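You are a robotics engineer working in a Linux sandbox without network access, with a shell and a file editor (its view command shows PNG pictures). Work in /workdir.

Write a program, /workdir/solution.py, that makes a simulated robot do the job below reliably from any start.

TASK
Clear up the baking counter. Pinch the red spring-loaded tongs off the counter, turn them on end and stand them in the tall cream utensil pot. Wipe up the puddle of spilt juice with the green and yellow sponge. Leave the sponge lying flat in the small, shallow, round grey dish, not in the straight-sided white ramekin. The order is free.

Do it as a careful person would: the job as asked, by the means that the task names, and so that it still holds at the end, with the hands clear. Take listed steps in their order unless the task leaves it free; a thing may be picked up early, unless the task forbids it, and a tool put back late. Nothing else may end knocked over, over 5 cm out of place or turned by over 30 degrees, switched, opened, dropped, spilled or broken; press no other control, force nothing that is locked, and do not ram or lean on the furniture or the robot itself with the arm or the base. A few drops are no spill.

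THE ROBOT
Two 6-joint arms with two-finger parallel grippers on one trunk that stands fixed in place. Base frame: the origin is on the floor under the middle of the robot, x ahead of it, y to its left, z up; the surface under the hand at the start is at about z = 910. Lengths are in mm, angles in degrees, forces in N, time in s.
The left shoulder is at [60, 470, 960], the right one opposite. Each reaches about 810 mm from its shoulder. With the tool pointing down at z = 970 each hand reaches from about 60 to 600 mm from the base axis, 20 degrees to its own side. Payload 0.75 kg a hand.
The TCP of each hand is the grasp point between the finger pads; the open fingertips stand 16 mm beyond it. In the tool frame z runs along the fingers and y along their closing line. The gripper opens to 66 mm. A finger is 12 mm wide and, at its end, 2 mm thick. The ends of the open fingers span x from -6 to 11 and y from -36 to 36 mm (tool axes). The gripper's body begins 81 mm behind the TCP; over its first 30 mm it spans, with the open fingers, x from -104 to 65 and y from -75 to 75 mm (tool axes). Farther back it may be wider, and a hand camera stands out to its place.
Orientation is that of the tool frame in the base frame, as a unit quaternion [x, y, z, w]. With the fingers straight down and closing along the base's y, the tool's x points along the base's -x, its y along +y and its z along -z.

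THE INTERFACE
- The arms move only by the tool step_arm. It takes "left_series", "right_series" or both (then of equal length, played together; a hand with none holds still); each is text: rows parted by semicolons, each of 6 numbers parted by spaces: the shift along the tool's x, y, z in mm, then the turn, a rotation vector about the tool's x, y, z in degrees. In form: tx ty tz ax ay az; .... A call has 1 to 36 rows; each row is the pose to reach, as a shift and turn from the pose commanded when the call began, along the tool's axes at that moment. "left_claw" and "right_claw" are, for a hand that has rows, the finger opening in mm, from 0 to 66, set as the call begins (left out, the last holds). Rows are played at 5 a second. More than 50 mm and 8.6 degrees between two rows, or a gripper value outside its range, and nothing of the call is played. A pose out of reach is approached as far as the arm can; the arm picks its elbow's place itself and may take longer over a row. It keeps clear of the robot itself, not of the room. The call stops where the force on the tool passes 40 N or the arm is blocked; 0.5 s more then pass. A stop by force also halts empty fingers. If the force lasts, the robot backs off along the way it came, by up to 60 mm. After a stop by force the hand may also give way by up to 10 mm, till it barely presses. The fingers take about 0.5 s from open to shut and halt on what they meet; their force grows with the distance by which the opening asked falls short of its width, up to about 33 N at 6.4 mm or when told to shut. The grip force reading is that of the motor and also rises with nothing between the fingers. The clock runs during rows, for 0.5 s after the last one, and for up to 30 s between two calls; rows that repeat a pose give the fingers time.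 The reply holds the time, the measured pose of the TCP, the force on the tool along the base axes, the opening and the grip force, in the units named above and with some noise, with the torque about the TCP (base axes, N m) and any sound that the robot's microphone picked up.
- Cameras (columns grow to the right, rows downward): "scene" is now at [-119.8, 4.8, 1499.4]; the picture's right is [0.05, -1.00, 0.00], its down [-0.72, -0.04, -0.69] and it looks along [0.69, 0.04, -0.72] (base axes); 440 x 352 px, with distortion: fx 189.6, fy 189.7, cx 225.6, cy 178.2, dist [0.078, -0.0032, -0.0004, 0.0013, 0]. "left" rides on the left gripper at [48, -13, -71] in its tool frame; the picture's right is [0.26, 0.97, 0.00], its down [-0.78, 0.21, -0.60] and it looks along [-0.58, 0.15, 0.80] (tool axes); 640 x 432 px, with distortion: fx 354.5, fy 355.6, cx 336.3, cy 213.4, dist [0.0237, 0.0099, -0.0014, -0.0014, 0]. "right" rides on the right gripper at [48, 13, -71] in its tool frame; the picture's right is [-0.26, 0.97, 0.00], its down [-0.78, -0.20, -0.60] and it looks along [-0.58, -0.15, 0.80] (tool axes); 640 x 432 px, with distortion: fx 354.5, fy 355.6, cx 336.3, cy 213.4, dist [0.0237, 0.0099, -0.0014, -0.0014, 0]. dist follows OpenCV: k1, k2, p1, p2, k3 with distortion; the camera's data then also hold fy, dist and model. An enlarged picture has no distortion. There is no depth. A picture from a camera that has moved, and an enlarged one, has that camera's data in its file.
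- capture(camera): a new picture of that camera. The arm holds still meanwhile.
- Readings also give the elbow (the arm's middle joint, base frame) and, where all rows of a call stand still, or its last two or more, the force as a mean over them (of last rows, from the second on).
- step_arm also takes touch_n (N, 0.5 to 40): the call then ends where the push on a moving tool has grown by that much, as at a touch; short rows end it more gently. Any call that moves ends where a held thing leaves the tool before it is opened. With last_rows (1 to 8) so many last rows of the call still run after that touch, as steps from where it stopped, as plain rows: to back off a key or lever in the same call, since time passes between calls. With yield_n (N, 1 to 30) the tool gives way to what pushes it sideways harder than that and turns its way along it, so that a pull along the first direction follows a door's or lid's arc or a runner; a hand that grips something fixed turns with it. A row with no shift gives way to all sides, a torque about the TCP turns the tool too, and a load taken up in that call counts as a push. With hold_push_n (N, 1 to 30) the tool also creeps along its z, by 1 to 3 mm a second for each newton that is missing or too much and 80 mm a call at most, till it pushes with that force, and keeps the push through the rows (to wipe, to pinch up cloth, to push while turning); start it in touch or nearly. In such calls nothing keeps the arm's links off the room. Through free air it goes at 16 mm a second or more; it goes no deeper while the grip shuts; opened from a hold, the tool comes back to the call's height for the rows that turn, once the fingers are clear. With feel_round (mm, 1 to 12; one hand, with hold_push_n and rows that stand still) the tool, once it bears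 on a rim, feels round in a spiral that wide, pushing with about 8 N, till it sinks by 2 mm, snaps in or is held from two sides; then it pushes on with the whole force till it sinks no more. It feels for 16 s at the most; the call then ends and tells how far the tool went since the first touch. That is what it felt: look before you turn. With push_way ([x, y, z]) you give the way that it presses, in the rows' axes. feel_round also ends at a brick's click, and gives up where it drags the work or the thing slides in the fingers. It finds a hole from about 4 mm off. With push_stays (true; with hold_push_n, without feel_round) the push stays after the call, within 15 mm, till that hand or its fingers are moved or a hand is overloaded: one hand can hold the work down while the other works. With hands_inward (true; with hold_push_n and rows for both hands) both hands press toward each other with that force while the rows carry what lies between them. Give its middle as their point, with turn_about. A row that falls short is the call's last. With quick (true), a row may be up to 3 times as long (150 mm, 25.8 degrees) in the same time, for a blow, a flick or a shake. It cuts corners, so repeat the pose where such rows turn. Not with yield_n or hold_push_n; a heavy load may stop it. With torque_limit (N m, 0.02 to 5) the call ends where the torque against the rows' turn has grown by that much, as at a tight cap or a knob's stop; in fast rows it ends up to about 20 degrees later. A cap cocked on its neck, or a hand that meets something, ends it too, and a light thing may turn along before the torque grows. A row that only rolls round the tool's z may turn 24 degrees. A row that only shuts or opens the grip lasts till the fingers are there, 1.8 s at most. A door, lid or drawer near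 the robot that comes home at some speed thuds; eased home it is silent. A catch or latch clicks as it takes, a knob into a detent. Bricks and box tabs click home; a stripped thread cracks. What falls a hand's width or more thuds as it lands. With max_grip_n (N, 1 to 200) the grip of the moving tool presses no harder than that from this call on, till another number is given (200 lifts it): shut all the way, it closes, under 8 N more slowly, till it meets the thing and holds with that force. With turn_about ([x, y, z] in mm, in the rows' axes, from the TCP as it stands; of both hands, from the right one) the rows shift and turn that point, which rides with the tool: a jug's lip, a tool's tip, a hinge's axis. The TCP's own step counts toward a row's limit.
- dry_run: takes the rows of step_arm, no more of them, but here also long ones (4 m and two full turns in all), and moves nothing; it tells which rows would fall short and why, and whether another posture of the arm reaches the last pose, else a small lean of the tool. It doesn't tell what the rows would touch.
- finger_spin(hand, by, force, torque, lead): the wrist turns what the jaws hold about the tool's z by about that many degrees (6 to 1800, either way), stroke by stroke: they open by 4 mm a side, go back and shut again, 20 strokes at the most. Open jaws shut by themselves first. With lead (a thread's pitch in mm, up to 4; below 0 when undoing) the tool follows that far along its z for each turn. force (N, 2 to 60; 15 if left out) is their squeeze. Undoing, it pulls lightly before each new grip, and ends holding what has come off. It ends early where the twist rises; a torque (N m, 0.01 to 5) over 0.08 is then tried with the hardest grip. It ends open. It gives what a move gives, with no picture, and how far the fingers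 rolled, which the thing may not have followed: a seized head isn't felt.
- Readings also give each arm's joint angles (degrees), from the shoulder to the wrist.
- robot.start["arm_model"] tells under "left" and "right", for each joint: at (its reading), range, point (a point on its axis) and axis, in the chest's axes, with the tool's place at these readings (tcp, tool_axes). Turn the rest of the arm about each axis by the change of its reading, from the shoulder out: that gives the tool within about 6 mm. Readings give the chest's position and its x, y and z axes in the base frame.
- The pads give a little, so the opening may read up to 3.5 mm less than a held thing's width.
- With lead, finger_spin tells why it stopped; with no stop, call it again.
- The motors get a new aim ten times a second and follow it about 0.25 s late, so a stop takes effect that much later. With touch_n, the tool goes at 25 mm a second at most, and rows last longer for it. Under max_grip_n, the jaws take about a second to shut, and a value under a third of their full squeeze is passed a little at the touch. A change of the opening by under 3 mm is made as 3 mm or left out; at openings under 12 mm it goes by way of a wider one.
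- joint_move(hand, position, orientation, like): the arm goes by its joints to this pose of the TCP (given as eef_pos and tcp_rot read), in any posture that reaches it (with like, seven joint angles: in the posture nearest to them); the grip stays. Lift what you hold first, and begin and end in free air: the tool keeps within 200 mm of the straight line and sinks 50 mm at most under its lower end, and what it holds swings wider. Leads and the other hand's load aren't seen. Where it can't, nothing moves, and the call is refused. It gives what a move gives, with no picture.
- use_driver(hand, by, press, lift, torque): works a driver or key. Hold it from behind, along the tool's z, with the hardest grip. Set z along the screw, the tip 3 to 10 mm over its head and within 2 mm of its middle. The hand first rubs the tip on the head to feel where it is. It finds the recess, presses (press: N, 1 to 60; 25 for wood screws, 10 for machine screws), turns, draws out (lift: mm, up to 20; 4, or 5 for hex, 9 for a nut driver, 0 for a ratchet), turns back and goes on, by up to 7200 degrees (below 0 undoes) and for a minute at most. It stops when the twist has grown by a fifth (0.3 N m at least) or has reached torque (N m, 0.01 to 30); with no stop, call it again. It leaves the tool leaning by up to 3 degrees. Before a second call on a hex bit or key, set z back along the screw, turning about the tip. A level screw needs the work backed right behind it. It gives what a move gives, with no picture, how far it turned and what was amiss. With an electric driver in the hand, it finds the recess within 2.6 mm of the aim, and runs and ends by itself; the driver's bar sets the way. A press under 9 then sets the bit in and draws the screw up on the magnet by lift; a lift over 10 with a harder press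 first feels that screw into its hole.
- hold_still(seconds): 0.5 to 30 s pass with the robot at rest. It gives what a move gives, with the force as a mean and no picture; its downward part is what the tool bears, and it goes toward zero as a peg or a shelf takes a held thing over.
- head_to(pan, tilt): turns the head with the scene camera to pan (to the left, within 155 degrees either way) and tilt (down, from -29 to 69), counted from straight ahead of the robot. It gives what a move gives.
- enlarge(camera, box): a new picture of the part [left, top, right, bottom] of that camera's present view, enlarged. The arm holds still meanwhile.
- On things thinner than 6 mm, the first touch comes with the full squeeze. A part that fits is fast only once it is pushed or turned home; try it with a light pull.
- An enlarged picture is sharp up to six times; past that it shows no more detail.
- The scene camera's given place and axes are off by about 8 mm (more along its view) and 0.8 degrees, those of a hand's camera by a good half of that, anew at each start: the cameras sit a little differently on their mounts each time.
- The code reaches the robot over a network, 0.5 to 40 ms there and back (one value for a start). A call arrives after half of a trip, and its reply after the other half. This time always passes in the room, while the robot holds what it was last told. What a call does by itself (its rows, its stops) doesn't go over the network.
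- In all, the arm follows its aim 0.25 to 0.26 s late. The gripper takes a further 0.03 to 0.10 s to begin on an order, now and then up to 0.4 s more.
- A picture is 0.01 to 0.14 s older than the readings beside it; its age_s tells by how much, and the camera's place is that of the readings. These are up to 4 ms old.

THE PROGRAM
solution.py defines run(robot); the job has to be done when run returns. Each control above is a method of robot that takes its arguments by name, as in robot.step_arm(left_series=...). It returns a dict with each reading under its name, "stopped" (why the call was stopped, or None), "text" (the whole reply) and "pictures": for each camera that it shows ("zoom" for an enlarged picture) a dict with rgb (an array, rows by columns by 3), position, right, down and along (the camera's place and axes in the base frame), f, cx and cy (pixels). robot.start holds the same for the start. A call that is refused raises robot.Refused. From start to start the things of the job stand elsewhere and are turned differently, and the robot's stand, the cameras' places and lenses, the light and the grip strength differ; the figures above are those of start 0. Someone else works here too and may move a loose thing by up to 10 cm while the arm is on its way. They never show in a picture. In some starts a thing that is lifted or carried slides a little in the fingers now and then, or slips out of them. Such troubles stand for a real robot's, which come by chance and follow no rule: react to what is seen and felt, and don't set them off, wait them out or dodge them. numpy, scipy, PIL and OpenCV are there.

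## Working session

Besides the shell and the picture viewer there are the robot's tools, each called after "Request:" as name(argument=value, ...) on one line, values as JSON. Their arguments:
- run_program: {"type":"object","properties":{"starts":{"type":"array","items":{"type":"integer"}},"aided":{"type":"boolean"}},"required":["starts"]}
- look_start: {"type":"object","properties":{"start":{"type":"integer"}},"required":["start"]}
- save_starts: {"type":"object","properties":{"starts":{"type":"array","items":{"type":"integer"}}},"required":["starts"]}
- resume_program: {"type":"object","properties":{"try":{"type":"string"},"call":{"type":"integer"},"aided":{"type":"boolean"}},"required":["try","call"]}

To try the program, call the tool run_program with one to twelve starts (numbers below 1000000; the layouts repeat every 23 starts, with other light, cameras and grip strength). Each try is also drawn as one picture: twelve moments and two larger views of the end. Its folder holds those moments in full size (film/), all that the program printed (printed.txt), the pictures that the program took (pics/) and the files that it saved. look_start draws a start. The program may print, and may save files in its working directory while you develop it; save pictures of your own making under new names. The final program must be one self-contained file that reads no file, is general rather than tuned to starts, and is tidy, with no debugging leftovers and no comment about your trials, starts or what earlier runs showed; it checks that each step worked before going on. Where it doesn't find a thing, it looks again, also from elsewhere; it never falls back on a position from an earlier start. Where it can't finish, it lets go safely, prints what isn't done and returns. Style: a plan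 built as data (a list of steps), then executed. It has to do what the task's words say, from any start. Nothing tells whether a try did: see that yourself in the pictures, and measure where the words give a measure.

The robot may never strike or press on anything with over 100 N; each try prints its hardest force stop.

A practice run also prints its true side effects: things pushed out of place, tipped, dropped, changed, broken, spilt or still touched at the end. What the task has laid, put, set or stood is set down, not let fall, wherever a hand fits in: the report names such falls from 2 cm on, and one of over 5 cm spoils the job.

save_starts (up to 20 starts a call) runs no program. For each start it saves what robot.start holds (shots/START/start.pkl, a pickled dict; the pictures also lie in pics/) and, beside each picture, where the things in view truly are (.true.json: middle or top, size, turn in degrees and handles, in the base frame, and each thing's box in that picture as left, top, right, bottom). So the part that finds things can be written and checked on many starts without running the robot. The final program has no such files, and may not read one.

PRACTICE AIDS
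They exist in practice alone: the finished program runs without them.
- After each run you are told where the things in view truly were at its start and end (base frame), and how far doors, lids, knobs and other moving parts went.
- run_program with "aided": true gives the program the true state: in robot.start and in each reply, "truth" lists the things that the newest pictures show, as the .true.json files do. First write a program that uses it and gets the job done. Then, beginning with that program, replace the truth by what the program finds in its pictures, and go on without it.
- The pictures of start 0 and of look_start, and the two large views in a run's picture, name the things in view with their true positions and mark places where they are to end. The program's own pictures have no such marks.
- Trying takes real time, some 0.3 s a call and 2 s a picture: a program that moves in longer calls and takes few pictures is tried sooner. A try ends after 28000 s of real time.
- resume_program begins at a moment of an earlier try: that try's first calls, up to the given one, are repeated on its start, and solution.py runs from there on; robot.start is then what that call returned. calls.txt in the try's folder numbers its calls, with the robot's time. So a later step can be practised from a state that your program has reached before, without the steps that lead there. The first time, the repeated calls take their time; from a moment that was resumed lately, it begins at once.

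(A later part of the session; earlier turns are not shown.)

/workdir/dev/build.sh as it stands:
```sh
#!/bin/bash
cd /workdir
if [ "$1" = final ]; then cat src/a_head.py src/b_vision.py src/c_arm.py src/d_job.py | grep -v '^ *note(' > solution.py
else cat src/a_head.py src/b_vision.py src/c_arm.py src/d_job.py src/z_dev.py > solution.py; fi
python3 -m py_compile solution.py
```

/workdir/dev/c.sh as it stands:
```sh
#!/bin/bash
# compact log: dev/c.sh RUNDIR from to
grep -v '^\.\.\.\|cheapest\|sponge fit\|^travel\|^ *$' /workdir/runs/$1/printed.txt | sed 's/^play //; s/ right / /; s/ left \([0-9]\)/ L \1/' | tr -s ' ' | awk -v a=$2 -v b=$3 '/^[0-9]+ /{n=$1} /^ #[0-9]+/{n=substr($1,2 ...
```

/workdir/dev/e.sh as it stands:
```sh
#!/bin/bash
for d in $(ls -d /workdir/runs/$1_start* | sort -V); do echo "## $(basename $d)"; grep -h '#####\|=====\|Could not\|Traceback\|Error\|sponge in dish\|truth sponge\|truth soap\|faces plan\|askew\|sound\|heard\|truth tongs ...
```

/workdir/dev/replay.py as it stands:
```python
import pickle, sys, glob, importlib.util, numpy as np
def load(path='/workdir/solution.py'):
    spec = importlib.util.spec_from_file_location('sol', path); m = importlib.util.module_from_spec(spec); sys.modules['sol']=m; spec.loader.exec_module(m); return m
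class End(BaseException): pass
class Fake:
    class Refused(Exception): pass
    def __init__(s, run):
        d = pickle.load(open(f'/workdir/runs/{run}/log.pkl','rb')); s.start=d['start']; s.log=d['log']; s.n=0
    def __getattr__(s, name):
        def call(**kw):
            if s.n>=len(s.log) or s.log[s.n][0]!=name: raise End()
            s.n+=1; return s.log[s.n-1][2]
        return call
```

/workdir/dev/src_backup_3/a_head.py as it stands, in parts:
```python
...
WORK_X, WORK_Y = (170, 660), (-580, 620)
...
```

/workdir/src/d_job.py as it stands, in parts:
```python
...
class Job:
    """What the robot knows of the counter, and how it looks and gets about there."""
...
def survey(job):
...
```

Request:
resume_program(try="030_start0", call=56, aided=true)

```text
start 0: the program ran to its end; ended at 159 s after 62 calls; force stops 0; side effects: cubby sponge was laid on the spill, not wiped over it; picture: runs/037_start0/film.png
truly, at the start (base frame, mm): tongs middle [341.0, 340.0, 925.0], turned 94.0 degrees; utensil pot middle [405.0, 77.0, 975.0], turned 98.0 degrees; sponge middle [500.0, -120.0, 926.0]; soap dish middle [331.0, -250.0, 926.0], turned -28.0 degrees; egg steamer lid middle [476.0, -630.0, 1024.0], turned to -0.0 degrees (shut 0.0, open 95.0); egg steamer switch middle [377.0, -618.0, 937.0], turned to 0.0 degrees (shut 0.0, open 16.0); egg steamer middle [481.0, -630.0, 949.0], turned -90.0 degrees; orange half middle [625.0, -425.0, 931.0], turned -90.0 degrees; stand mixer beater middle [710.0, 450.0, 1041.0], turned to 0.0 degrees (shut 0.0, open 180.0); mixer bowl middle [710.0, 432.0, 1026.0], turned -90.0 degrees; orange half middle [645.0, -345.0, 931.0], turned -90.0 degrees; flat plate middle [655.0, -390.0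, 912.0], turned -90.0 degrees; juice glass middle [680.0, -560.0, 953.0], turned -90.0 degrees
truly, at the end (base frame, mm): tongs middle [341.0, 340.0, 925.0], turned 94.0 degrees; utensil pot middle [405.0, 77.0, 975.0], turned 98.0 degrees; sponge middle [329.0, -250.0, 958.0]; soap dish middle [331.0, -250.0, 926.0], turned -27.0 degrees; egg steamer switch middle [377.0, -618.0, 937.0], turned to 0.0 degrees (shut 0.0, open 16.0); egg steamer lid middle [476.0, -630.0, 1024.0], turned to -0.0 degrees (shut 0.0, open 95.0); egg steamer middle [481.0, -630.0, 949.0], turned -90.0 degrees; orange half middle [625.0, -425.0, 931.0], turned -90.0 degrees; orange half middle [645.0, -345.0, 931.0], turned -90.0 degrees; stand mixer beater middle [710.0, 450.0, 1041.0], turned to 0.0 degrees (shut 0.0, open 180.0); egg middle [618.0, -212.0, 934.0], turned -176.0 degrees; mixer bowl middle [710.0, 432.0, 1026.0], turned -90.0 degrees; flat plate middle [655.0, -390.0, 912.0], turned -90.0 degrees
truly, parts that move: egg steamer lid turns from 0 (shut) to 95 (open) degrees: -0 at the start, -0 to -0 on the way, -0 at the end; egg steamer switch turns from 0 (shut) to 16 (open) degrees: 0 at the start, 0 to 0 on the way, 0 at the end; stand mixer beater turns from 0 (shut) to 180 (open) degrees: 0 at the start, 0 to 0 on the way, 0 at the end; scone ring drawer slides from 0 (shut) to 359 (open) mm: 0 at the start, 0 to 0 on the way, 0 at the end
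```

Request:
resume_program(try="030_start0", call=94, aided=true)

```text
start 0: the program ran to its end; ended at 282 s after 99 calls; force stops 0; side effects: none; picture: runs/038_start0/film.png
truly, at the start (base frame, mm): tongs middle [341.0, 340.0, 925.0], turned 94.0 degrees; utensil pot middle [405.0, 77.0, 975.0], turned 98.0 degrees; sponge middle [500.0, -120.0, 926.0]; soap dish middle [331.0, -250.0, 926.0], turned -28.0 degrees; egg steamer lid middle [476.0, -630.0, 1024.0], turned to -0.0 degrees (shut 0.0, open 95.0); egg steamer switch middle [377.0, -618.0, 937.0], turned to 0.0 degrees (shut 0.0, open 16.0); egg steamer middle [481.0, -630.0, 949.0], turned -90.0 degrees; orange half middle [625.0, -425.0, 931.0], turned -90.0 degrees; stand mixer beater middle [710.0, 450.0, 1041.0], turned to 0.0 degrees (shut 0.0, open 180.0); mixer bowl middle [710.0, 432.0, 1026.0], turned -90.0 degrees; orange half middle [645.0, -345.0, 931.0], turned -90.0 degrees; flat plate middle [655.0, -390.0, 912.0], turned -90.0 degrees; juice glass middle [680.0, -560.0, 953.0], turned -90.0 degrees
truly, at the end (base frame, mm): tongs middle [341.0, 340.0, 925.0], turned 94.0 degrees; utensil pot middle [405.0, 77.0, 975.0], turned 98.0 degrees; sponge middle [309.0, -252.0, 958.0]; soap dish middle [308.0, -249.0, 926.0], turned -21.0 degrees; egg steamer switch middle [377.0, -618.0, 937.0], turned to 0.0 degrees (shut 0.0, open 16.0); egg steamer lid middle [476.0, -630.0, 1024.0], turned to -0.0 degrees (shut 0.0, open 95.0); egg steamer middle [481.0, -630.0, 949.0], turned -90.0 degrees; orange half middle [625.0, -425.0, 931.0], turned -90.0 degrees; orange half middle [645.0, -345.0, 931.0], turned -90.0 degrees; egg middle [618.0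, -212.0, 934.0], turned -176.0 degrees; flat plate middle [655.0, -390.0, 912.0], turned -90.0 degrees; stand mixer beater middle [710.0, 450.0, 1041.0], turned to 0.0 degrees (shut 0.0, open 180.0); mixer bowl middle [710.0, 432.0, 1026.0], turned -90.0 degrees
truly, parts that move: egg steamer lid turns from 0 (shut) to 95 (open) degrees: -0 at the start, -0 to -0 on the way, -0 at the end; egg steamer switch turns from 0 (shut) to 16 (open) degrees: 0 at the start, 0 to 0 on the way, 0 at the end; stand mixer beater turns from 0 (shut) to 180 (open) degrees: 0 at the start, 0 to 0 on the way, 0 at the end; scone ring drawer slides from 0 (shut) to 359 (open) mm: 0 at the start, 0 to 0 on the way, 0 at the end; utensil drawer slides from 0 (shut) to 359 (open) mm: 0 at the start, 0 to 0 on the way, 0 at the end; kitchen scale tare button slides from 0 (shut) to 2 (open) mm: -0 at the start, -0 to -0 on the way, -0 at the end
```

Request:
resume_program(try="030_start13", call=45, aided=true)

```text
start 13: the program ran to its end; ended at 308 s after 166 calls; force stops 0; side effects: cubby sponge on the floor; cubby sponge was dropped, not set down; picture: runs/039_start13/film.png
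truly, at the start (base frame, mm): tongs middle [465.0, 302.0, 925.0], turned 113.0 degrees; utensil pot middle [463.0, -14.0, 975.0], turned -82.0 degrees; sponge middle [550.0, -197.0, 926.0]; soap dish middle [410.0, -344.0, 926.0], turned 129.0 degrees
truly, at the end (base frame, mm): tongs middle [465.0, 302.0, 925.0], turned 113.0 degrees; utensil pot middle [463.0, -14.0, 975.0], turned -82.0 degrees; sponge middle [288.0, -219.0, 47.0]; soap dish middle [381.0, -336.0, 926.0], turned 117.0 degrees; egg steamer switch middle [427.0, -668.0, 937.0], turned to 0.0 degrees (shut 0.0, open 16.0); egg steamer lid middle [526.0, -680.0, 1024.0], turned to -0.0 degrees (shut 0.0, open 95.0); egg steamer middle [531.0, -680.0, 949.0], turned -90.0 degrees
truly, parts that move: scone ring drawer slides from 0 (shut) to 359 (open) mm: 0 at the start, 0 to 0 on the way, 0 at the end; egg steamer switch turns from 0 (shut) to 16 (open) degrees: 0 at the start, 0 to 0 on the way, 0 at the end; egg steamer lid turns from 0 (shut) to 95 (open) degrees: -0 at the start, -0 to -0 on the way, -0 at the end; tea towel drawer slides from 0 (shut) to 359 (open) mm: 0 at the start, 0 to 0 on the way, 0 at the end; utensil drawer slides from 0 (shut) to 359 (open) mm: 0 at the start, 0 to 0 on the way, 0 at the end; kitchen scale tare button slides from 0 (shut) to 2 (open) mm: -0 at the start, -0 to -0 on the way, -0 at the end
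```

Request:
resume_program(try="030_start9", call=45, aided=true)

```text
start 9: the program ran to its end; ended at 132 s after 62 calls; force stops 0; side effects: cubby sponge was laid on the spill, not wiped over it; picture: runs/040_start9/film.png
truly, at the start (base frame, mm): tongs middle [312.0, 183.0, 925.0], turned -144.0 degrees; utensil pot middle [376.0, 14.0, 975.0], turned -89.0 degrees; sponge middle [439.0, -106.0, 926.0]; soap dish middle [384.0, -257.0, 926.0], turned -84.0 degrees; egg steamer lid middle [426.0, -630.0, 1024.0], turned to -0.0 degrees (shut 0.0, open 95.0); egg steamer switch middle [327.0, -618.0, 937.0], turned to 0.0 degrees (shut 0.0, open 16.0); egg steamer middle [431.0, -630.0, 949.0], turned -90.0 degrees; orange half middle [575.0, -425.0, 931.0], turned -90.0 degrees; stand mixer beater middle [660.0, 450.0, 1041.0], turned to 0.0 degrees (shut 0.0, open 180.0); mixer bowl middle [660.0, 432.0, 1026.0], turned -90.0 degrees; orange half middle [595.0, -345.0, 931.0], turned -90.0 degrees; flat plate middle [605.0, -390.0, 912.0], turned -90.0 degrees; juice glass middle [630.0, -560.0, 953.0], turned -90.0 degrees; orange half middle [650.0, -400.0, 931.0], turned -90.0 degrees; egg middle [568.0, -212.0, 934.0], turned -176.0 degrees; stand mixer head middle [741.0, 450.0, 1196.0], turned to -0.0 degrees (shut 0.0, open 50.0)
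truly, at the end (base frame, mm): tongs middle [312.0, 183.0, 925.0], turned -144.0 degrees; utensil pot middle [376.0, 14.0, 975.0], turned -89.0 degrees; sponge middle [393.0, -257.0, 958.0]; soap dish middle [394.0, -257.0, 926.0], turned -84.0 degrees; egg steamer switch middle [327.0, -618.0, 937.0], turned to 0.0 degrees (shut 0.0, open 16.0); egg steamer lid middle [426.0, -630.0, 1024.0], turned to -0.0 degrees (shut 0.0, open 95.0); egg steamer middle [431.0, -630.0, 949.0], turned -90.0 degrees; orange half middle [575.0, -425.0, 931.0], turned -90.0 degrees; stand mixer beater middle [660.0, 450.0, 1041.0], turned to 0.0 degrees (shut 0.0, open 180.0); mixer bowl middle [660.0, 432.0, 1026.0], turned -90.0 degrees; orange half middle [595.0, -345.0, 931.0], turned -90.0 degrees; flat plate middle [605.0, -390.0, 912.0], turned -90.0 degrees; egg middle [568.0, -212.0, 934.0], turned -176.0 degrees; egg middle [567.0, -155.0, 934.0], turned 147.0 degrees; orange half middle [650.0, -400.0, 931.0], turned -90.0 degrees; scone ring drawer middle [457.0, -290.0, 755.0], slid to 0.0 (shut 0.0, open 359.0)
truly, parts that move: egg steamer lid turns from 0 (shut) to 95 (open) degrees: -0 at the start, -0 to -0 on the way, -0 at the end; egg steamer switch turns from 0 (shut) to 16 (open) degrees: 0 at the start, 0 to 0 on the way, 0 at the end; stand mixer beater turns from 0 (shut) to 180 (open) degrees: 0 at the start, 0 to 0 on the way, 0 at the end; stand mixer head turns from 0 (shut) to 50 (open) degrees: -0 at the start, -0 to -0 on the way, -0 at the end; scone ring drawer slides from 0 (shut) to 359 (open) mm: 0 at the start, 0 to 0 on the way, 0 at the end
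```

Request:
resume_program(try="032_start1", call=96, aided=true)

```text
start 1: the program ran to its end; ended at 203 s after 64 calls; force stops 0; side effects: cubby sponge was laid on the spill, not wiped over it; picture: runs/041_start1/film.png
truly, at the start (base frame, mm): tongs middle [293.0, 231.0, 925.0], turned -125.0 degrees; utensil pot middle [421.0, 14.0, 975.0], turned 68.0 degrees; sponge middle [450.0, -120.0, 926.0]; soap dish middle [450.0, -262.0, 926.0], turned -106.0 degrees; egg steamer lid middle [426.0, -630.0, 1024.0], turned to -0.0 degrees (shut 0.0, open 95.0); egg steamer switch middle [327.0, -618.0, 937.0], turned to 0.0 degrees (shut 0.0, open 16.0); egg steamer middle [431.0, -630.0, 949.0], turned -90.0 degrees; orange half middle [575.0, -425.0, 931.0], turned -90.0 degrees; stand mixer beater middle [660.0, 450.0, 1041.0], turned to 0.0 degrees (shut 0.0, open 180.0); mixer bowl middle [660.0, 432.0, 1026.0], turned -90.0 degrees; orange half middle [595.0, -345.0, 931.0], turned -90.0 degrees; flat plate middle [605.0, -390.0, 912.0], turned -90.0 degrees; juice glass middle [630.0, -560.0, 953.0], turned -90.0 degrees; orange half middle [650.0, -400.0, 931.0], turned -90.0 degrees; egg middle [568.0, -212.0, 934.0], turned -176.0 degrees; stand mixer head middle [741.0, 450.0, 1196.0], turned to -0.0 degrees (shut 0.0, open 50.0)
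truly, at the end (base frame, mm): tongs middle [293.0, 231.0, 925.0], turned -125.0 degrees; utensil pot middle [421.0, 14.0, 975.0], turned 68.0 degrees; sponge middle [454.0, -262.0, 958.0]; soap dish middle [452.0, -260.0, 926.0], turned -141.0 degrees; egg steamer lid middle [426.0, -630.0, 1024.0], turned to -0.0 degrees (shut 0.0, open 95.0); egg steamer switch middle [327.0, -618.0, 937.0], turned to 0.0 degrees (shut 0.0, open 16.0); egg steamer middle [431.0, -630.0, 949.0], turned -90.0 degrees; orange half middle [575.0, -425.0, 931.0], turned -90.0 degrees; orange half middle [595.0, -345.0, 931.0], turned -90.0 degrees; stand mixer beater middle [660.0, 450.0, 1041.0], turned to 0.0 degrees (shut 0.0, open 180.0); mixer bowl middle [660.0, 432.0, 1026.0], turned -90.0 degrees; flat plate middle [605.0, -390.0, 912.0], turned -90.0 degrees; egg middle [568.0, -212.0, 934.0], turned -176.0 degrees; orange half middle [650.0, -400.0, 931.0], turned -90.0 degrees; egg middle [567.0, -155.0, 934.0], turned 147.0 degrees; egg dish middle [585.0, -181.0, 921.0], turned -90.0 degrees
truly, parts that move: egg steamer lid turns from 0 (shut) to 95 (open) degrees: -0 at the start, -0 to -0 on the way, -0 at the end; egg steamer switch turns from 0 (shut) to 16 (open) degrees: 0 at the start, 0 to 0 on the way, 0 at the end; stand mixer beater turns from 0 (shut) to 180 (open) degrees: 0 at the start, 0 to 0 on the way, 0 at the end; stand mixer head turns from 0 (shut) to 50 (open) degrees: -0 at the start, -0 to -0 on the way, -0 at the end; scone ring drawer slides from 0 (shut) to 359 (open) mm: 0 at the start, 0 to 0 on the way, 0 at the end
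```

Request:
resume_program(try="032_start18", call=63, aided=true)

```text
start 18: the program ran to its end; ended at 169 s after 68 calls; force stops 0; side effects: cubby sponge was laid on the spill, not wiped over it; picture: runs/042_start18/film.png
truly, at the start (base frame, mm): tongs middle [372.0, 312.0, 925.0], turned 34.0 degrees; utensil pot middle [398.0, 69.0, 975.0], turned -14.0 degrees; sponge middle [476.0, -167.0, 926.0]; soap dish middle [382.0, -276.0, 926.0], turned -176.0 degrees; egg steamer lid middle [476.0, -580.0, 1024.0], turned to -0.0 degrees (shut 0.0, open 95.0); egg steamer switch middle [377.0, -568.0, 937.0], turned to 0.0 degrees (shut 0.0, open 16.0); egg steamer middle [481.0, -580.0, 949.0], turned -90.0 degrees; orange half middle [625.0, -375.0, 931.0], turned -90.0 degrees; stand mixer beater middle [710.0, 500.0, 1041.0], turned to 0.0 degrees (shut 0.0, open 180.0); mixer bowl middle [710.0, 482.0, 1026.0], turned -90.0 degrees; juice glass middle [680.0, -510.0, 953.0], turned -90.0 degrees; orange half middle [645.0, -295.0, 931.0], turned -90.0 degrees; flat plate middle [655.0, -340.0, 912.0], turned -90.0 degrees
truly, at the end (base frame, mm): tongs middle [372.0, 312.0, 925.0], turned 34.0 degrees; utensil pot middle [398.0, 69.0, 975.0], turned -14.0 degrees; sponge middle [382.0, -275.0, 958.0]; soap dish middle [382.0, -276.0, 926.0], turned -176.0 degrees; egg steamer switch middle [377.0, -568.0, 937.0], turned to 0.0 degrees (shut 0.0, open 16.0); egg steamer lid middle [476.0, -580.0, 1024.0], turned to -0.0 degrees (shut 0.0, open 95.0); egg steamer middle [481.0, -580.0, 949.0], turned -90.0 degrees; orange half middle [625.0, -375.0, 931.0], turned -90.0 degrees; stand mixer beater middle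 [710.0, 500.0, 1041.0], turned to 0.0 degrees (shut 0.0, open 180.0); mixer bowl middle [710.0, 482.0, 1026.0], turned -90.0 degrees; orange half middle [645.0, -295.0, 931.0], turned -90.0 degrees; flat plate middle [655.0, -340.0, 912.0], turned -90.0 degrees
truly, parts that move: egg steamer lid turns from 0 (shut) to 95 (open) degrees: -0 at the start, -0 to -0 on the way, -0 at the end; egg steamer switch turns from 0 (shut) to 16 (open) degrees: 0 at the start, 0 to 0 on the way, 0 at the end; stand mixer beater turns from 0 (shut) to 180 (open) degrees: 0 at the start, 0 to 0 on the way, 0 at the end; scone ring drawer slides from 0 (shut) to 359 (open) mm: 0 at the start, 0 to 0 on the way, 0 at the end; tea towel drawer slides from 0 (shut) to 359 (open) mm: 0 at the start, 0 to 0 on the way, 0 at the end; kitchen scale tare button slides from 0 (shut) to 2 (open) mm: -0 at the start, -0 to -0 on the way, -0 at the end
```

```bash
cd /workdir && for r in 037 038 039 040 041 042; do bash dev/e.sh $r 100; done
```

```text
## 037_start0
 #1 tongs [341, 340, 925] 94 0 None [910, 940]| #1 utensil pot [405, 77, 975] 98 0 None [910, 1040]| #1 sponge [330, -255, 966] top 1010| #1 soap dish [331, -250, 926] -27 0 None [910, 941]|look over counter|tip sponge flat| askew [ 328. -267.8 968.3] [-1. 0.2 -0.1] misfit 0.84897757654795 1.5585286935720672|faces plan 255 0 0 0| #32 sponge [421, -397, 926] top 942|pick up sponge|lay sponge in dish| #45 sponge [417, -387, 948] top 965| #47 sponge [328, -242, 974] top 991| #56 sponge [329, -250, 958] top 973|sponge in dish [ 1.5 -0.7]|clear hands and check work|The counter is cleared.|
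## 038_start0
 #1 tongs [341, 340, 925] 94 0 None [910, 940]| #1 utensil pot [405, 77, 975] 98 0 None [910, 1040]| #1 sponge [370, -257, 943] top 975| #1 soap dish [310, -249, 926] -20 0 None [910, 942]|look over counter|tip sponge flat| askew [ 370.6 -269.5 943. ] [-1. 0. -0.] misfit 0.6151420552839704 1.1223614619011348|faces plan 90 0 180 20| #33 sponge [436, -198, 943] top 975| #33 soap dish [308, -249, 926] -21 0 None [910, 942]| #35 sponge [437, -196, 943] top 975|Could not tip sponge flat: sponge is nowhere to be seen.|tip sponge flat| askew [ 434.1 -208.7 943.3] [ 0.6 0.8 -0. ] misfit 0.44146391191488377 0.6657879279899982|faces plan 90 0 0 0| #69 sponge [456, -199, 926] top 942|pick up sponge|lay sponge in dish| #82 sponge [463, -190, 944] top 961| #84 sponge [309, -251, 977] top 994| #93 sponge [309, -252, 958] top 973|sponge in dish [-3.5 1.1]|clear hands and check work|The counter is cleared.|
## 039_start13
 #1 tongs [465, 302, 925] 113 0 None [910, 940]| #1 utensil pot [463, -14, 975] -82 0 None [910, 1040]| #1 sponge [413, -351, 966] top 1008| #1 soap dish [409, -344, 926] 129 0 None [910, 941]|look over counter|tip sponge flat| askew [ 422.9 -354.5 968.2] [-1. 0. -0.] misfit 0.8910565202819921 1.4991308144162816|faces plan 285 0 180 0| #32 sponge [351, -175, 926] top 942|pick up sponge|lay sponge in dish| #52 sponge [332, -169, 948] top 987|Could not lay sponge in dish: fingers do not have sponge.|pick up sponge| #57 sponge [433, -355, 958] top 973|Could not pick up sponge: fingers do not have sponge.|pick up sponge| #71 sponge [441, -371, 943] top 975| #71 soap dish [381, -336, 926] 117 0 None [910, 941]|Could not pick up sponge: sponge is nowhere to be seen.|tip sponge flat| askew [ 449.5 -374.7 944.8] [ 0.9 -0.3 -0.1] misfit 0.9264350313043037 2.4221196747258054|faces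 plan 105 0 0 -20| #106 ['heard: thud']| #107 sponge [287, -215, 48] top 96| #110 sponge [288, -219, 47] top 95|Could not tip sponge flat: sponge is nowhere to be seen.|tip sponge flat|Could not tip sponge flat: sponge is nowhere to be seen.|tip sponge flat|Could not tip sponge flat: sponge is nowhere to be seen.|tip sponge flat|Could not tip sponge flat: sponge is nowhere to be seen.|tip sponge flat|clear hands and check work|Not done: lay sponge in dish.|
## 040_start9
 #1 tongs [312, 183, 925] -144 6 None [906, 945]| #1 utensil pot [376, 14, 975] -89 0 None [910, 1040]| #1 sponge [377, -259, 974] top 1006| #1 soap dish [394, -257, 926] -84 0 None [910, 942]|look over counter|tip sponge flat| askew [ 395.7 -258.4 973.6] [-1. 0.1 0. ] misfit 0.7035007693356443 0.9820481216148856|faces plan 90 0 0 0| #32 sponge [341, -402, 926] top 942| #32 soap dish [394, -258, 926] -84 0 None [910, 942]|pick up sponge|lay sponge in dish| #45 sponge [336, -394, 950] top 966| #47 sponge [391, -258, 975] top 992| #56 sponge [393, -257, 958] top 973| #56 soap dish [394, -257, 926] -84 0 None [910, 942]|sponge in dish [ 0.1 -0.4]|clear hands and check work|The counter is cleared.|
## 041_start1
 #1 tongs [293, 231, 925] -125 8 None [905, 946]| #1 utensil pot [421, 14, 975] 68 0 None [910, 1040]| #1 sponge [451, -251, 964] top 1011| #1 soap dish [452, -260, 926] -141 0 None [910, 942]|look over counter|tip sponge flat| askew [ 436.1 -257.4 962.9] [-0.4 -0.7 0.6] misfit 0.7962013841354998 1.3122449790047486|faces plan 330 0 0 -20| #32 sponge [375, -405, 926] top 942|pick up sponge|lay sponge in dish| #47 sponge [381, -398, 948] top 966| #49 sponge [453, -265, 973] top 991| #58 sponge [454, -262, 958] top 973|sponge in dish [-3.8 0.1]|clear hands and check work|The counter is cleared.|
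## 042_start18
 #1 tongs [372, 312, 925] 34 0 None [909, 940]| #1 utensil pot [398, 69, 975] -14 0 None [910, 1040]| #1 sponge [310, -351, 943] top 975| #1 soap dish [382, -276, 926] -176 0 None [910, 941]|look over counter|tip sponge flat| askew [ 315.6 -355.6 943. ] [-0.3 -1. -0. ] misfit 0.5206884728719653 0.826660410266178|faces plan 90 0 0 0| #32 sponge [324, -120, 926] top 942|pick up sponge|lay sponge in dish| #51 sponge [318, -112, 946] top 963| #53 sponge [380, -272, 978] top 996| #62 sponge [382, -275, 958] top 973|sponge in dish [-0.7 -0.8]|clear hands and check work|The counter is cleared.|
```

```bash
cd /workdir && bash dev/c.sh 039_start13 30 108 | cut -c1-175
```

```text
30 3 -> [ 353.5 -188. 966.5] lag [-1.5 1.2 -3.3] f [0.1, 2.2, 4.8] w 65.8 0.0 
31 8 -> [ 308.4 -188.9 1021.3] lag [-1. 2.3 9. ] f [2.4, 1.6, -8.9] w 65.8 0.1  left [ 0.1 1.5
 #32 truth sponge [351.0, -175.0, 926.0] None None 942.0 None
no sponge
33 19 -> [ 279.5 -399. 1143.1] lag [-1.7 0.2 4. ] f [1.5, 2.1, -7.7] w 65.8 0.1  left [ 0.5 -0.4
find sponge [ 358. -172.9 910. ] 76.0 moved 290.4
===== pick up the sponge
find sponge [ 358. -172.8 910. ] 76.0 moved 0.1
sponge plan (180, 0, -1)
39 20 -> [ 368.3 -179.4 1015.8] lag [ 0.5 4.5 -1.1] f [-12.2, -11.3, -4.2] w 65.8 0.1  left [-1.3 1.3 5.2
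look error [14.1 -1.2 2.9 -4.6 0.3 -0.6] at [ 370.6 -172.7 1013.1]
find sponge [ 357.6 -172.9 910. ] 75.8 moved 0.6
41 5 -> [ 367.4 -176.8 973.4] lag [-1.6 0.5 8.7] f [14.1, 11.8, 1.4] w 65.8 0.0  left [-0.8 -1.4 4.6
42 2 -> [ 367.3 -177.5 975.2] lag [-2.2 0.1 10.2] f [9.1, 9.6, -2.8] w 65.8 0.0  left [-0.7 -0.7 2.8
43 2 -> [ 366.1 -178.6 978.5] lag [-2.6 -0.3 9. ] f [13.7, 11.0, 0.0] w 65.8 0.1  left [ 0.5 0.4
find sponge [ 358.8 -173. 910. ] 75.2 moved 1.8
45 6 -> [ 367.3 -177.6 956.8] lag [-1.1 -0.2 -6. ] f [1.3, 1.7, 5.5] w 65.8 0.1  left [ 0.4 -0.8
46 3 -> [ 359.8 -177.2 954.7] lag [-2.2 1.1 9.8] f [15.0, 10.5, 0.5] w 65.8 0.0  left [-0.8 1.1 2.3
47 9 -> [ 351.3 -173. 952.8] lag [-2.1 -0.4 8.3] f [12.9, 11.7, 1.1] w 66.0 0.3  left [-0.1 -1.1 -0.6
48 3 -> [ 348. -173.6 947.6] lag [-1.6 0.2 7.3] f [11.9, 10.9, 1.5] w 66.0 0.1  left [ 0.4 0.3
49 4 -> [ 347. -173.1 936.5] lag [-0.7 -0.6 -5.7] f [-0.1, 1.8, 7.1] w 66.0 0.5  left [ 1.4 -0.2
50 5 -> [ 342.9 -170.3 936. ] lag [ 3.4 -3.4 -5.2] f [-0.4, 3.5, 4.1] w 37.4 5.2 stopped in row 2 (right hand): the held thing left the tool; the commanded pose is now th
51 5 -> [ 342.3 -169.9 962.5] lag [ 0.9 1.5 10.5] f [0.1, 0.4, -8.1] w 36.5 3.0  left [ 0.6 -0.4
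===== lay the sponge in the dish
 #52 truth sponge [332.0, -169.0, 948.0] None None 987.0 None
find dish [ 418.3 -347.4 910. ] 0.0 moved 9.9
53 11 -> [ 418.4 -348.7 989.1] lag [-1.5 -0.8 -7.4] f [1.4, 0.3, 6.4] w 36.5 2.3  left [-0.8 -1.6 -2.1
Could not lay the sponge in the dish: the fingers do not have the sponge.
54 3 -> [ 418.3 -348.8 986.9] lag [-1.4 -0.7 -5.2] f [-3.3, -0.5, 2.1] w 65.5 0.0 
55 8 -> [ 417.7 -349.9 1057.4] lag [-0.7 1. 9.7] f [0.0, 0.6, -8.4] w 65.5 0.0  left [ 0.7 -0.1
56 20 -> [ 276.9 -401.6 1140.6] lag [-2.3 1.3 0.2] f [8.1, 2.6, 4.9] w 65.5 0.0  left [ 3.1 2.2
===== pick up the sponge
 #57 truth sponge [433.0, -355.0, 958.0] None None 973.0 None
find sponge [ 442.2 -360.4 941. ] 73.2 moved 209.3
sponge plan (0, 0, 1)
58 15 -> [ 436.3 -357.9 1054.3] lag [ 2.3 3.5 -1.8] f [-7.7, -4.1, -1.6] w 65.5 0.1  left [-2.7 3.3 -2.3
look error [11.6 -7.5 4.8 -3.2 0.6 -0.9] at [ 433.8 -364.2 1056.2]
find sponge [ 443.9 -357.5 941. ] 73.6 moved 3.6
60 6 -> [ 435.2 -352.8 1008.7] lag [-0.6 2.2 -5.7] f [0.5, 0.3, 6.5] w 65.5 0.0  left [ 0. 1.
look error [11.8 -6.7 4.2 -3.1 0.4 -0.5] at [ 435.4 -352. 1008.1]
find sponge [ 444.4 -357.2 941. ] 73.6 moved 0.6
62 5 -> [ 435.9 -351.2 988.5] lag [-1.1 1.5 -6.3] f [0.6, 0.3, 6.5] w 65.5 0.0  left [-0.2 -0.4 -0.5
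63 3 -> [ 443.3 -350.5 989. ] lag [ 2.1 0.8 -2.3] f [-12.2, -4.1, -4.9] w 65.5 0.0  left [ 1. -3.6
64 10 -> [ 451.9 -353.1 983.4] lag [ 1.3 -0.2 -2.7] f [-13.0, -2.2, -3.3] w 65.8 0.1  left [ 0.1 -3.3
65 5 -> [ 455.2 -356.5 979.1] lag [ 0.8 0. -4.3] f [-12.9, -2.6, -2.2] w 65.8 0.6  left [-0.4 -0.7 -1.6
66 3 -> [ 455.7 -357.6 966.6] lag [-1.7 0.1 -6.8] f [2.3, 1.5, 6.4] w 65.8 0.1  left [-0.9 0.4 0.9
67 5 -> [ 455.5 -357.7 965.1] lag [-1.5 0.2 -5.3] f [-3.1, -0.6, 1.3] w 37.7 0.1 
Could not pick up the sponge: the fingers do not have the sponge.
68 3 -> [ 454.9 -358.1 964.4] lag [-0.9 0.6 -4.6] f [4.2, 0.6, 5.6] w 65.8 0.0 
69 8 -> [ 455.3 -359. 1029.3] lag [-0.2 0. 11. ] f [-0.4, 0.7, -8.7] w 65.8 0.0  left [ 0. 0.8
70 15 -> [ 277.9 -402.3 1139.6] lag [-3.1 1.6 1.4] f [10.0, 2.8, 7.4] w 65.8 0.1  left [ 2.1 2.8
===== pick up the sponge
 #71 truth sponge [441.0, -371.0, 943.0] None None 975.0 None
 #71 truth soap dish [381.0, -336.0, 926.0] 117.0 0 None [910.0, 941.0]
no sponge
no sponge
76 5 -> [ 317.7 -360.2 1130.6] lag [ 2.3 3.9 -0.5] f [-9.9, -5.0, -9.1] w 65.8 0.0  left [ 2.3 0.7
look error [ 8.6 -7.9 8.1 -4.2 0.2 -1.7] at [ 314.5 -361.4 1134.5]
no sponge
78 9 -> [ 317.7 -158.1 1129.2] lag [ 0.7 2.9 -1.6] f [-11.1, -13.7, -11.5] w 65.8 0.0  left [ 2.3 -1.6
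look error [10.9 -1.4 6.9 -3.9 -1.3 -2. ] at [ 320. -151.6 1128. ]
no sponge
80 11 -> [ 280.5 -401.9 1141. ] lag [-0.8 1.1 0.8] f [9.3, 4.3, 8.8] w 65.8 0.1  left [-0.5 2.5 -1.
81 L 6 -> [ 317.9 358.9 1131.7] lag [ 2.3 -1.1 -0.3] f [-11.4, 5.1, -9.7] w 66.0 0.1  left [ 2.1 0.7
mount [ 0.3 3.7 -2.6] 0.69
look left error [ 4.6 15.9 9.5 1. -0.5 -0.1] at [ 322.5 374.8 1141.2]
no sponge
83 L 10 -> [ 320.6 160.2 1128.1] lag [ 0.2 -2. 1.4] f [-13.5, 16.0, -13.1] w 66.0 0.0  left [-0.6 -0.4 1.9
mount [ 0.3 3.7 -2.6] 0.7
look left error [ 4.3 7.1 7.5 0.6 -1.1 -0. ] at [ 320.3 151.4 1126.1]
no sponge
85 L 11 -> [ 277.6 398.5 1142.6] lag [-2.1 4.2 2.4] f [10.4, -6.4, 9.2] w 66.0 0.0  left [ 2.4 1.1
Could not pick up the sponge: the sponge is nowhere to be seen.
===== tip the sponge flat
find dish [ 389.2 -339.2 910. ] 0.0 moved 30.3
92 13 -> [ 410.7 -293.7 1106.4] lag [ 3. 2.9 -2.3] f [-11.4, -8.4, -7.4] w 65.8 0.0  left [-1.3 0.8 -1.3
look error [12.9 -2.7 9.1 -3.8 -0.9 -2. ] at [ 412.7 -295. 1108.6]
94 26 -> [ 437.6 -484.3 1101.3] lag [-3. 2.6 6.5] f [15.8, -2.7, 6.9] w 65.8 0.0  left [-2.8 -2.4 3.9
look error [ 7.9 -7.9 3.1 -3.1 3.1 -0.7] at [ 432.6 -489.5 1095.3]
 askew [ 449.5 -374.7 944.8] [ 0.9 -0.3 -0.1] misfit 0.9264350313043037 2.4221196747258054
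faces plan 105 0 0 -20
96 33 -> [ 466.8 -420.2 1018. ] lag [ 0.6 1.7 -1.6] f [-17.6, 0.7, -4.5] w 65.8 0.0  left [-1. 1.2 1.5
look error [11. -4.7 1.5 -4.4 3. 0.1] at [ 469.9 -417. 1016.4]
98 3 -> [ 462.1 -412.9 1003.7] lag [-2.4 2.5 8.3] f [19.3, -1.5, 3.1] w 65.8 0.1  left [-0.8 -0.5 2.6
99 8 -> [ 448. -396.7 966.4] lag [-1.8 1.6 7.7] f [18.0, -0.7, 0.7] w 65.8 0.2  left [-0.3 0. 0.5
100 5 -> [ 447.7 -396.1 966.6] lag [-1.5 1. 7.5] f [-2.4, 1.3, -0.3] w 19.0 8.5 stopped in row 2 (right hand): the held thing left the tool; the commanded pose is now the
101 6 -> [ 448.5 -396.6 1011.6] lag [-1.3 -0.3 11.1] f [0.6, 0.3, -9.1] w 19.0 7.3  left [-0.8 0.5 0.
102 36 -> [ 371.5 -265.6 1023.3] lag [-2. -1.5 6.4] f [12.6, 12.0, 3.5] w 19.0 8.1 
103 21 -> [ 325.7 -184.4 998.1] lag [-0.9 -0.7 -4.9] f [0.8, 2.1, 6.5] w 19.0 7.3  left [ 0.1 -1.7
104 6 -> [ 323.7 -183.4 972.8] lag [-0.3 -1.4 -4.5] f [1.4, 2.0, 5.2] w 19.0 8.0  left [ 2.1 -2.7
105 3 -> [ 323.6 -183.5 971.9] lag [-0.2 -1.3 -3.6] f [-0.5, 1.1, 4.3] w 66.0 0.1 
 #106 ['heard: thud']
106 8 -> [ 291.9 -152.9 1025.2] lag [-0.6 2.1 0.1] f [-3.4, -14.5, -3.4] w 66.0 0.0  left [-1. 1.2 -0.2
 #107 truth sponge [287.0, -215.0, 48.0] None None 96.0 None
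no sponge
108 36 -> [ 283. -386.1 1136.6] lag [-1.3 -2.6 -0.5] f [9.7, 5.0, 6.2] w 66.0 0.0 
```

View /workdir/runs/039_start13/film.png

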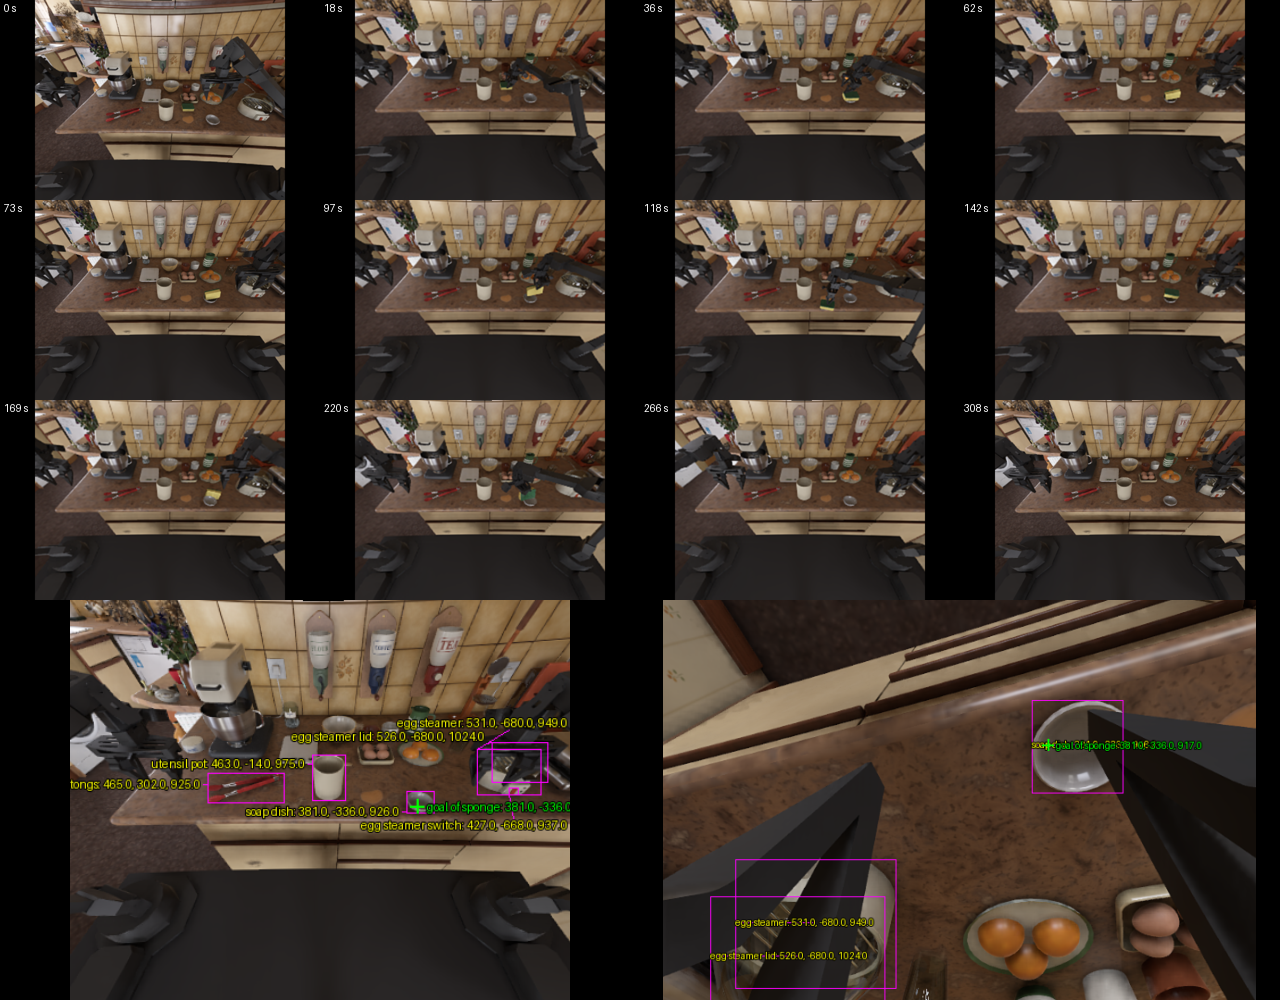

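```bash
cd /workdir && bash dev/build.sh && cat > /tmp/edge.py <<'EOF'
import sys, glob, numpy as np, cv2
sys.path.insert(0,'/workdir/dev')
from replay import *
m = load(); m.note = lambda *a: None
ims=[]
for run in sorted(glob.glob('runs/036_*')+glob.glob('runs/031_*')+glob.glob('runs/029_*')+glob.glob('runs/028_*')):
    r = Fake(run.split('/')[1]); job = m.Job(r); m.survey(job)
    bare = job.counter.bare
    share = bare.mean(1)
    front = m.WORK_X[0] + np.argmax(share > 0.5)
    tr = {t['name']: t['centre'] for t in r.log[1][2].get('truth', [])}
    ref = tr.get('stand mixer head') or [tr['egg steamer'][0]+310]
    print(run[5:], front, 'ref', ref[0]-741, 'max share before', share[:max(front-m.WORK_X[0]-25,1)].max().round(2), 'after', share[front-m.WORK_X[0]+10:front-m.WORK_X[0]+50].min().round(2), 'dish x', tr.get('soap dish',[0])[0], 'juice', job.juice.mean(0).round())
    ims.append(cv2.resize((bare[::-1,::-1]*255).astype(np.uint8), None, fx=.3, fy=.3))
rows=[np.hstack(ims[i:i+4]) for i in range(0,16,4)]
cv2.imwrite('view/a.png', np.vstack(rows))
EOF
python3 /tmp/edge.py
```

```text
028_start12 202 ref 0.0 max share before 0.0 after 0.29 dish x 446.0 juice [ 350. -126.]
028_start14 217 ref 0.0 max share before 0.0 after 0.9 dish x 395.0 juice [ 316. -198.]
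028_start15 201 ref 0.0 max share before 0.0 after 0.28 dish x 448.0 juice [341. -87.]
028_start16 213 ref 0.0 max share before 0.0 after 0.89 dish x 307.0 juice [316. -91.]
028_start17 206 ref 50.0 max share before 0.0 after 0.14 dish x 420.0 juice [ 381. -181.]
028_start18 209 ref 50.0 max share before 0.0 after 0.2 dish x 382.0 juice [388. -84.]
029_start0 203 ref 50.0 max share before 0.0 after 0.22 dish x 331.0 juice [ 379. -143.]
029_start19 201 ref 0.0 max share before 0.0 after 0.2 dish x 290.0 juice [327. -89.]
029_start20 201 ref 0.0 max share before 0.0 after 0.31 dish x 390.0 juice [356. -80.]
029_start21 214 ref 50.0 max share before 0.0 after 0.29 dish x 505.0 juice [391. -70.]
029_start22 202 ref 0.0 max share before 0.0 after 0.34 dish x 448.0 juice [341. -81.]
029_start24 198 ref 0.0 max share before 0.0 after 0.34 dish x 450.0 juice [ 337. -131.]
029_start25 221 ref 100.0 max share before 0.0 after 0.15 dish x 417.0 juice [ 442. -155.]
029_start26 201 ref 50.0 max share before 0.0 after 0.28 dish x 379.0 juice [362. -83.]
031_start0 203 ref 50.0 max share before 0.0 after 0.26 dish x 331.0 juice [ 379. -143.]Traceback (most recent call last):
  File "/tmp/edge.py", line 12, in <module>
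    ref = tr.get('stand mixer head') or [tr['egg steamer'][0]+310]
                                         ~~^^^^^^^^^^^^^^^
KeyError: 'egg steamer'
```

View /workdir/view/a.png

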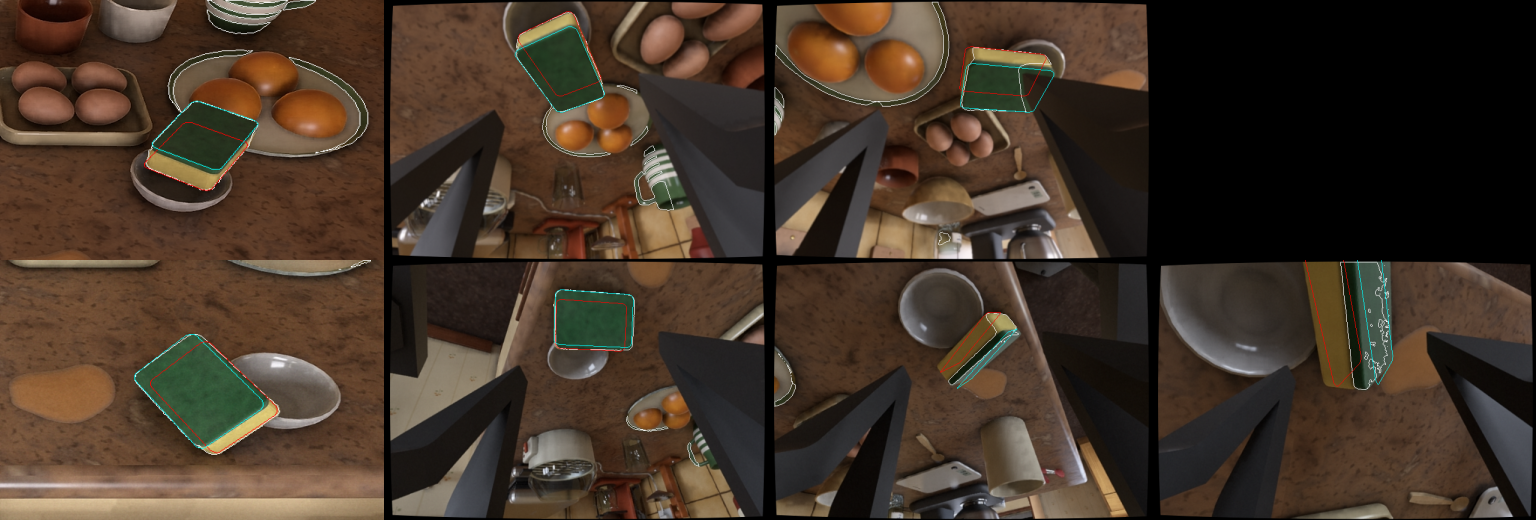

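```bash
cd /workdir && cat > /tmp/edge.py <<'EOF'
import sys, glob, numpy as np, cv2
sys.path.insert(0,'/workdir/dev')
from replay import *
m = load(); m.note = lambda *a: None
ims=[]
for run in sorted(glob.glob('runs/036_*')+glob.glob('runs/031_*')):
    r = Fake(run.split('/')[1]); job = m.Job(r); m.survey(job)
    bare = job.counter.bare
    share = bare.mean(1)
    print(run[5:], 'juice', job.juice.mean(0).round(), job.juice[:,0].min(), 'sponge', job.places[m.SPONGE][:2,3].round(), 'dish', job.places[m.DISH][:2,3].round())
    ims.append(cv2.resize((bare[::-1,::-1]*255).astype(np.uint8), None, fx=.3, fy=.3))
rows=[np.hstack(ims[i:i+4]) for i in range(0,16,4)]
cv2.imwrite('view/a.png', np.vstack(rows))
EOF
python3 /tmp/edge.py
```

```text
031_start0 juice [ 379. -143.] 346.0 sponge [ 498. -129.] dish [ 329. -263.]
031_start13 juice [ 437. -180.] 406.0 sponge [ 563. -196.] dish [ 419. -347.]
031_start27 juice [ 389. -181.] 356.0 sponge [ 509. -166.] dish [ 379. -333.]
031_start28 juice [ 378. -144.] 344.0 sponge [ 477. -151.] dish [ 334. -290.]
031_start29 juice [ 397. -179.] 362.0 sponge [ 518. -179.] dish [ 425. -358.]
031_start30 juice [ 317. -124.] 284.0 sponge [ 417. -116.] dish [ 355. -359.]
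031_start31 juice [ 379. -134.] 346.0 sponge [ 501. -166.] dish [ 448. -284.]
031_start9 juice [ 347. -128.] 312.0 sponge [ 455. -100.] dish [ 401. -255.]
036_start32 juice [ 350. -136.] 314.0 sponge [ 461. -108.] dish [ 405. -266.]
036_start33 juice [ 436. -121.] 402.0 sponge [ 557. -129.] dish [ 451. -387.]
036_start34 juice [ 337. -127.] 302.0 sponge [ 412. -217.] dish [ 380. -321.]
036_start35 juice [ 332. -124.] 298.0 sponge [ 469. -141.] dish [ 445. -258.]
036_start36 juice [ 430. -187.] 400.0 sponge [ 551. -203.] dish [ 407. -346.]
036_start37 juice [ 333. -181.] 298.0 sponge [ 471. -188.] dish [ 394. -326.]
036_start38 juice [343. -88.] 308.0 sponge [ 470. -132.] dish [ 466. -355.]
036_start39 juice [332. -77.] 298.0 sponge [451. -63.] dish [ 306. -317.]
```

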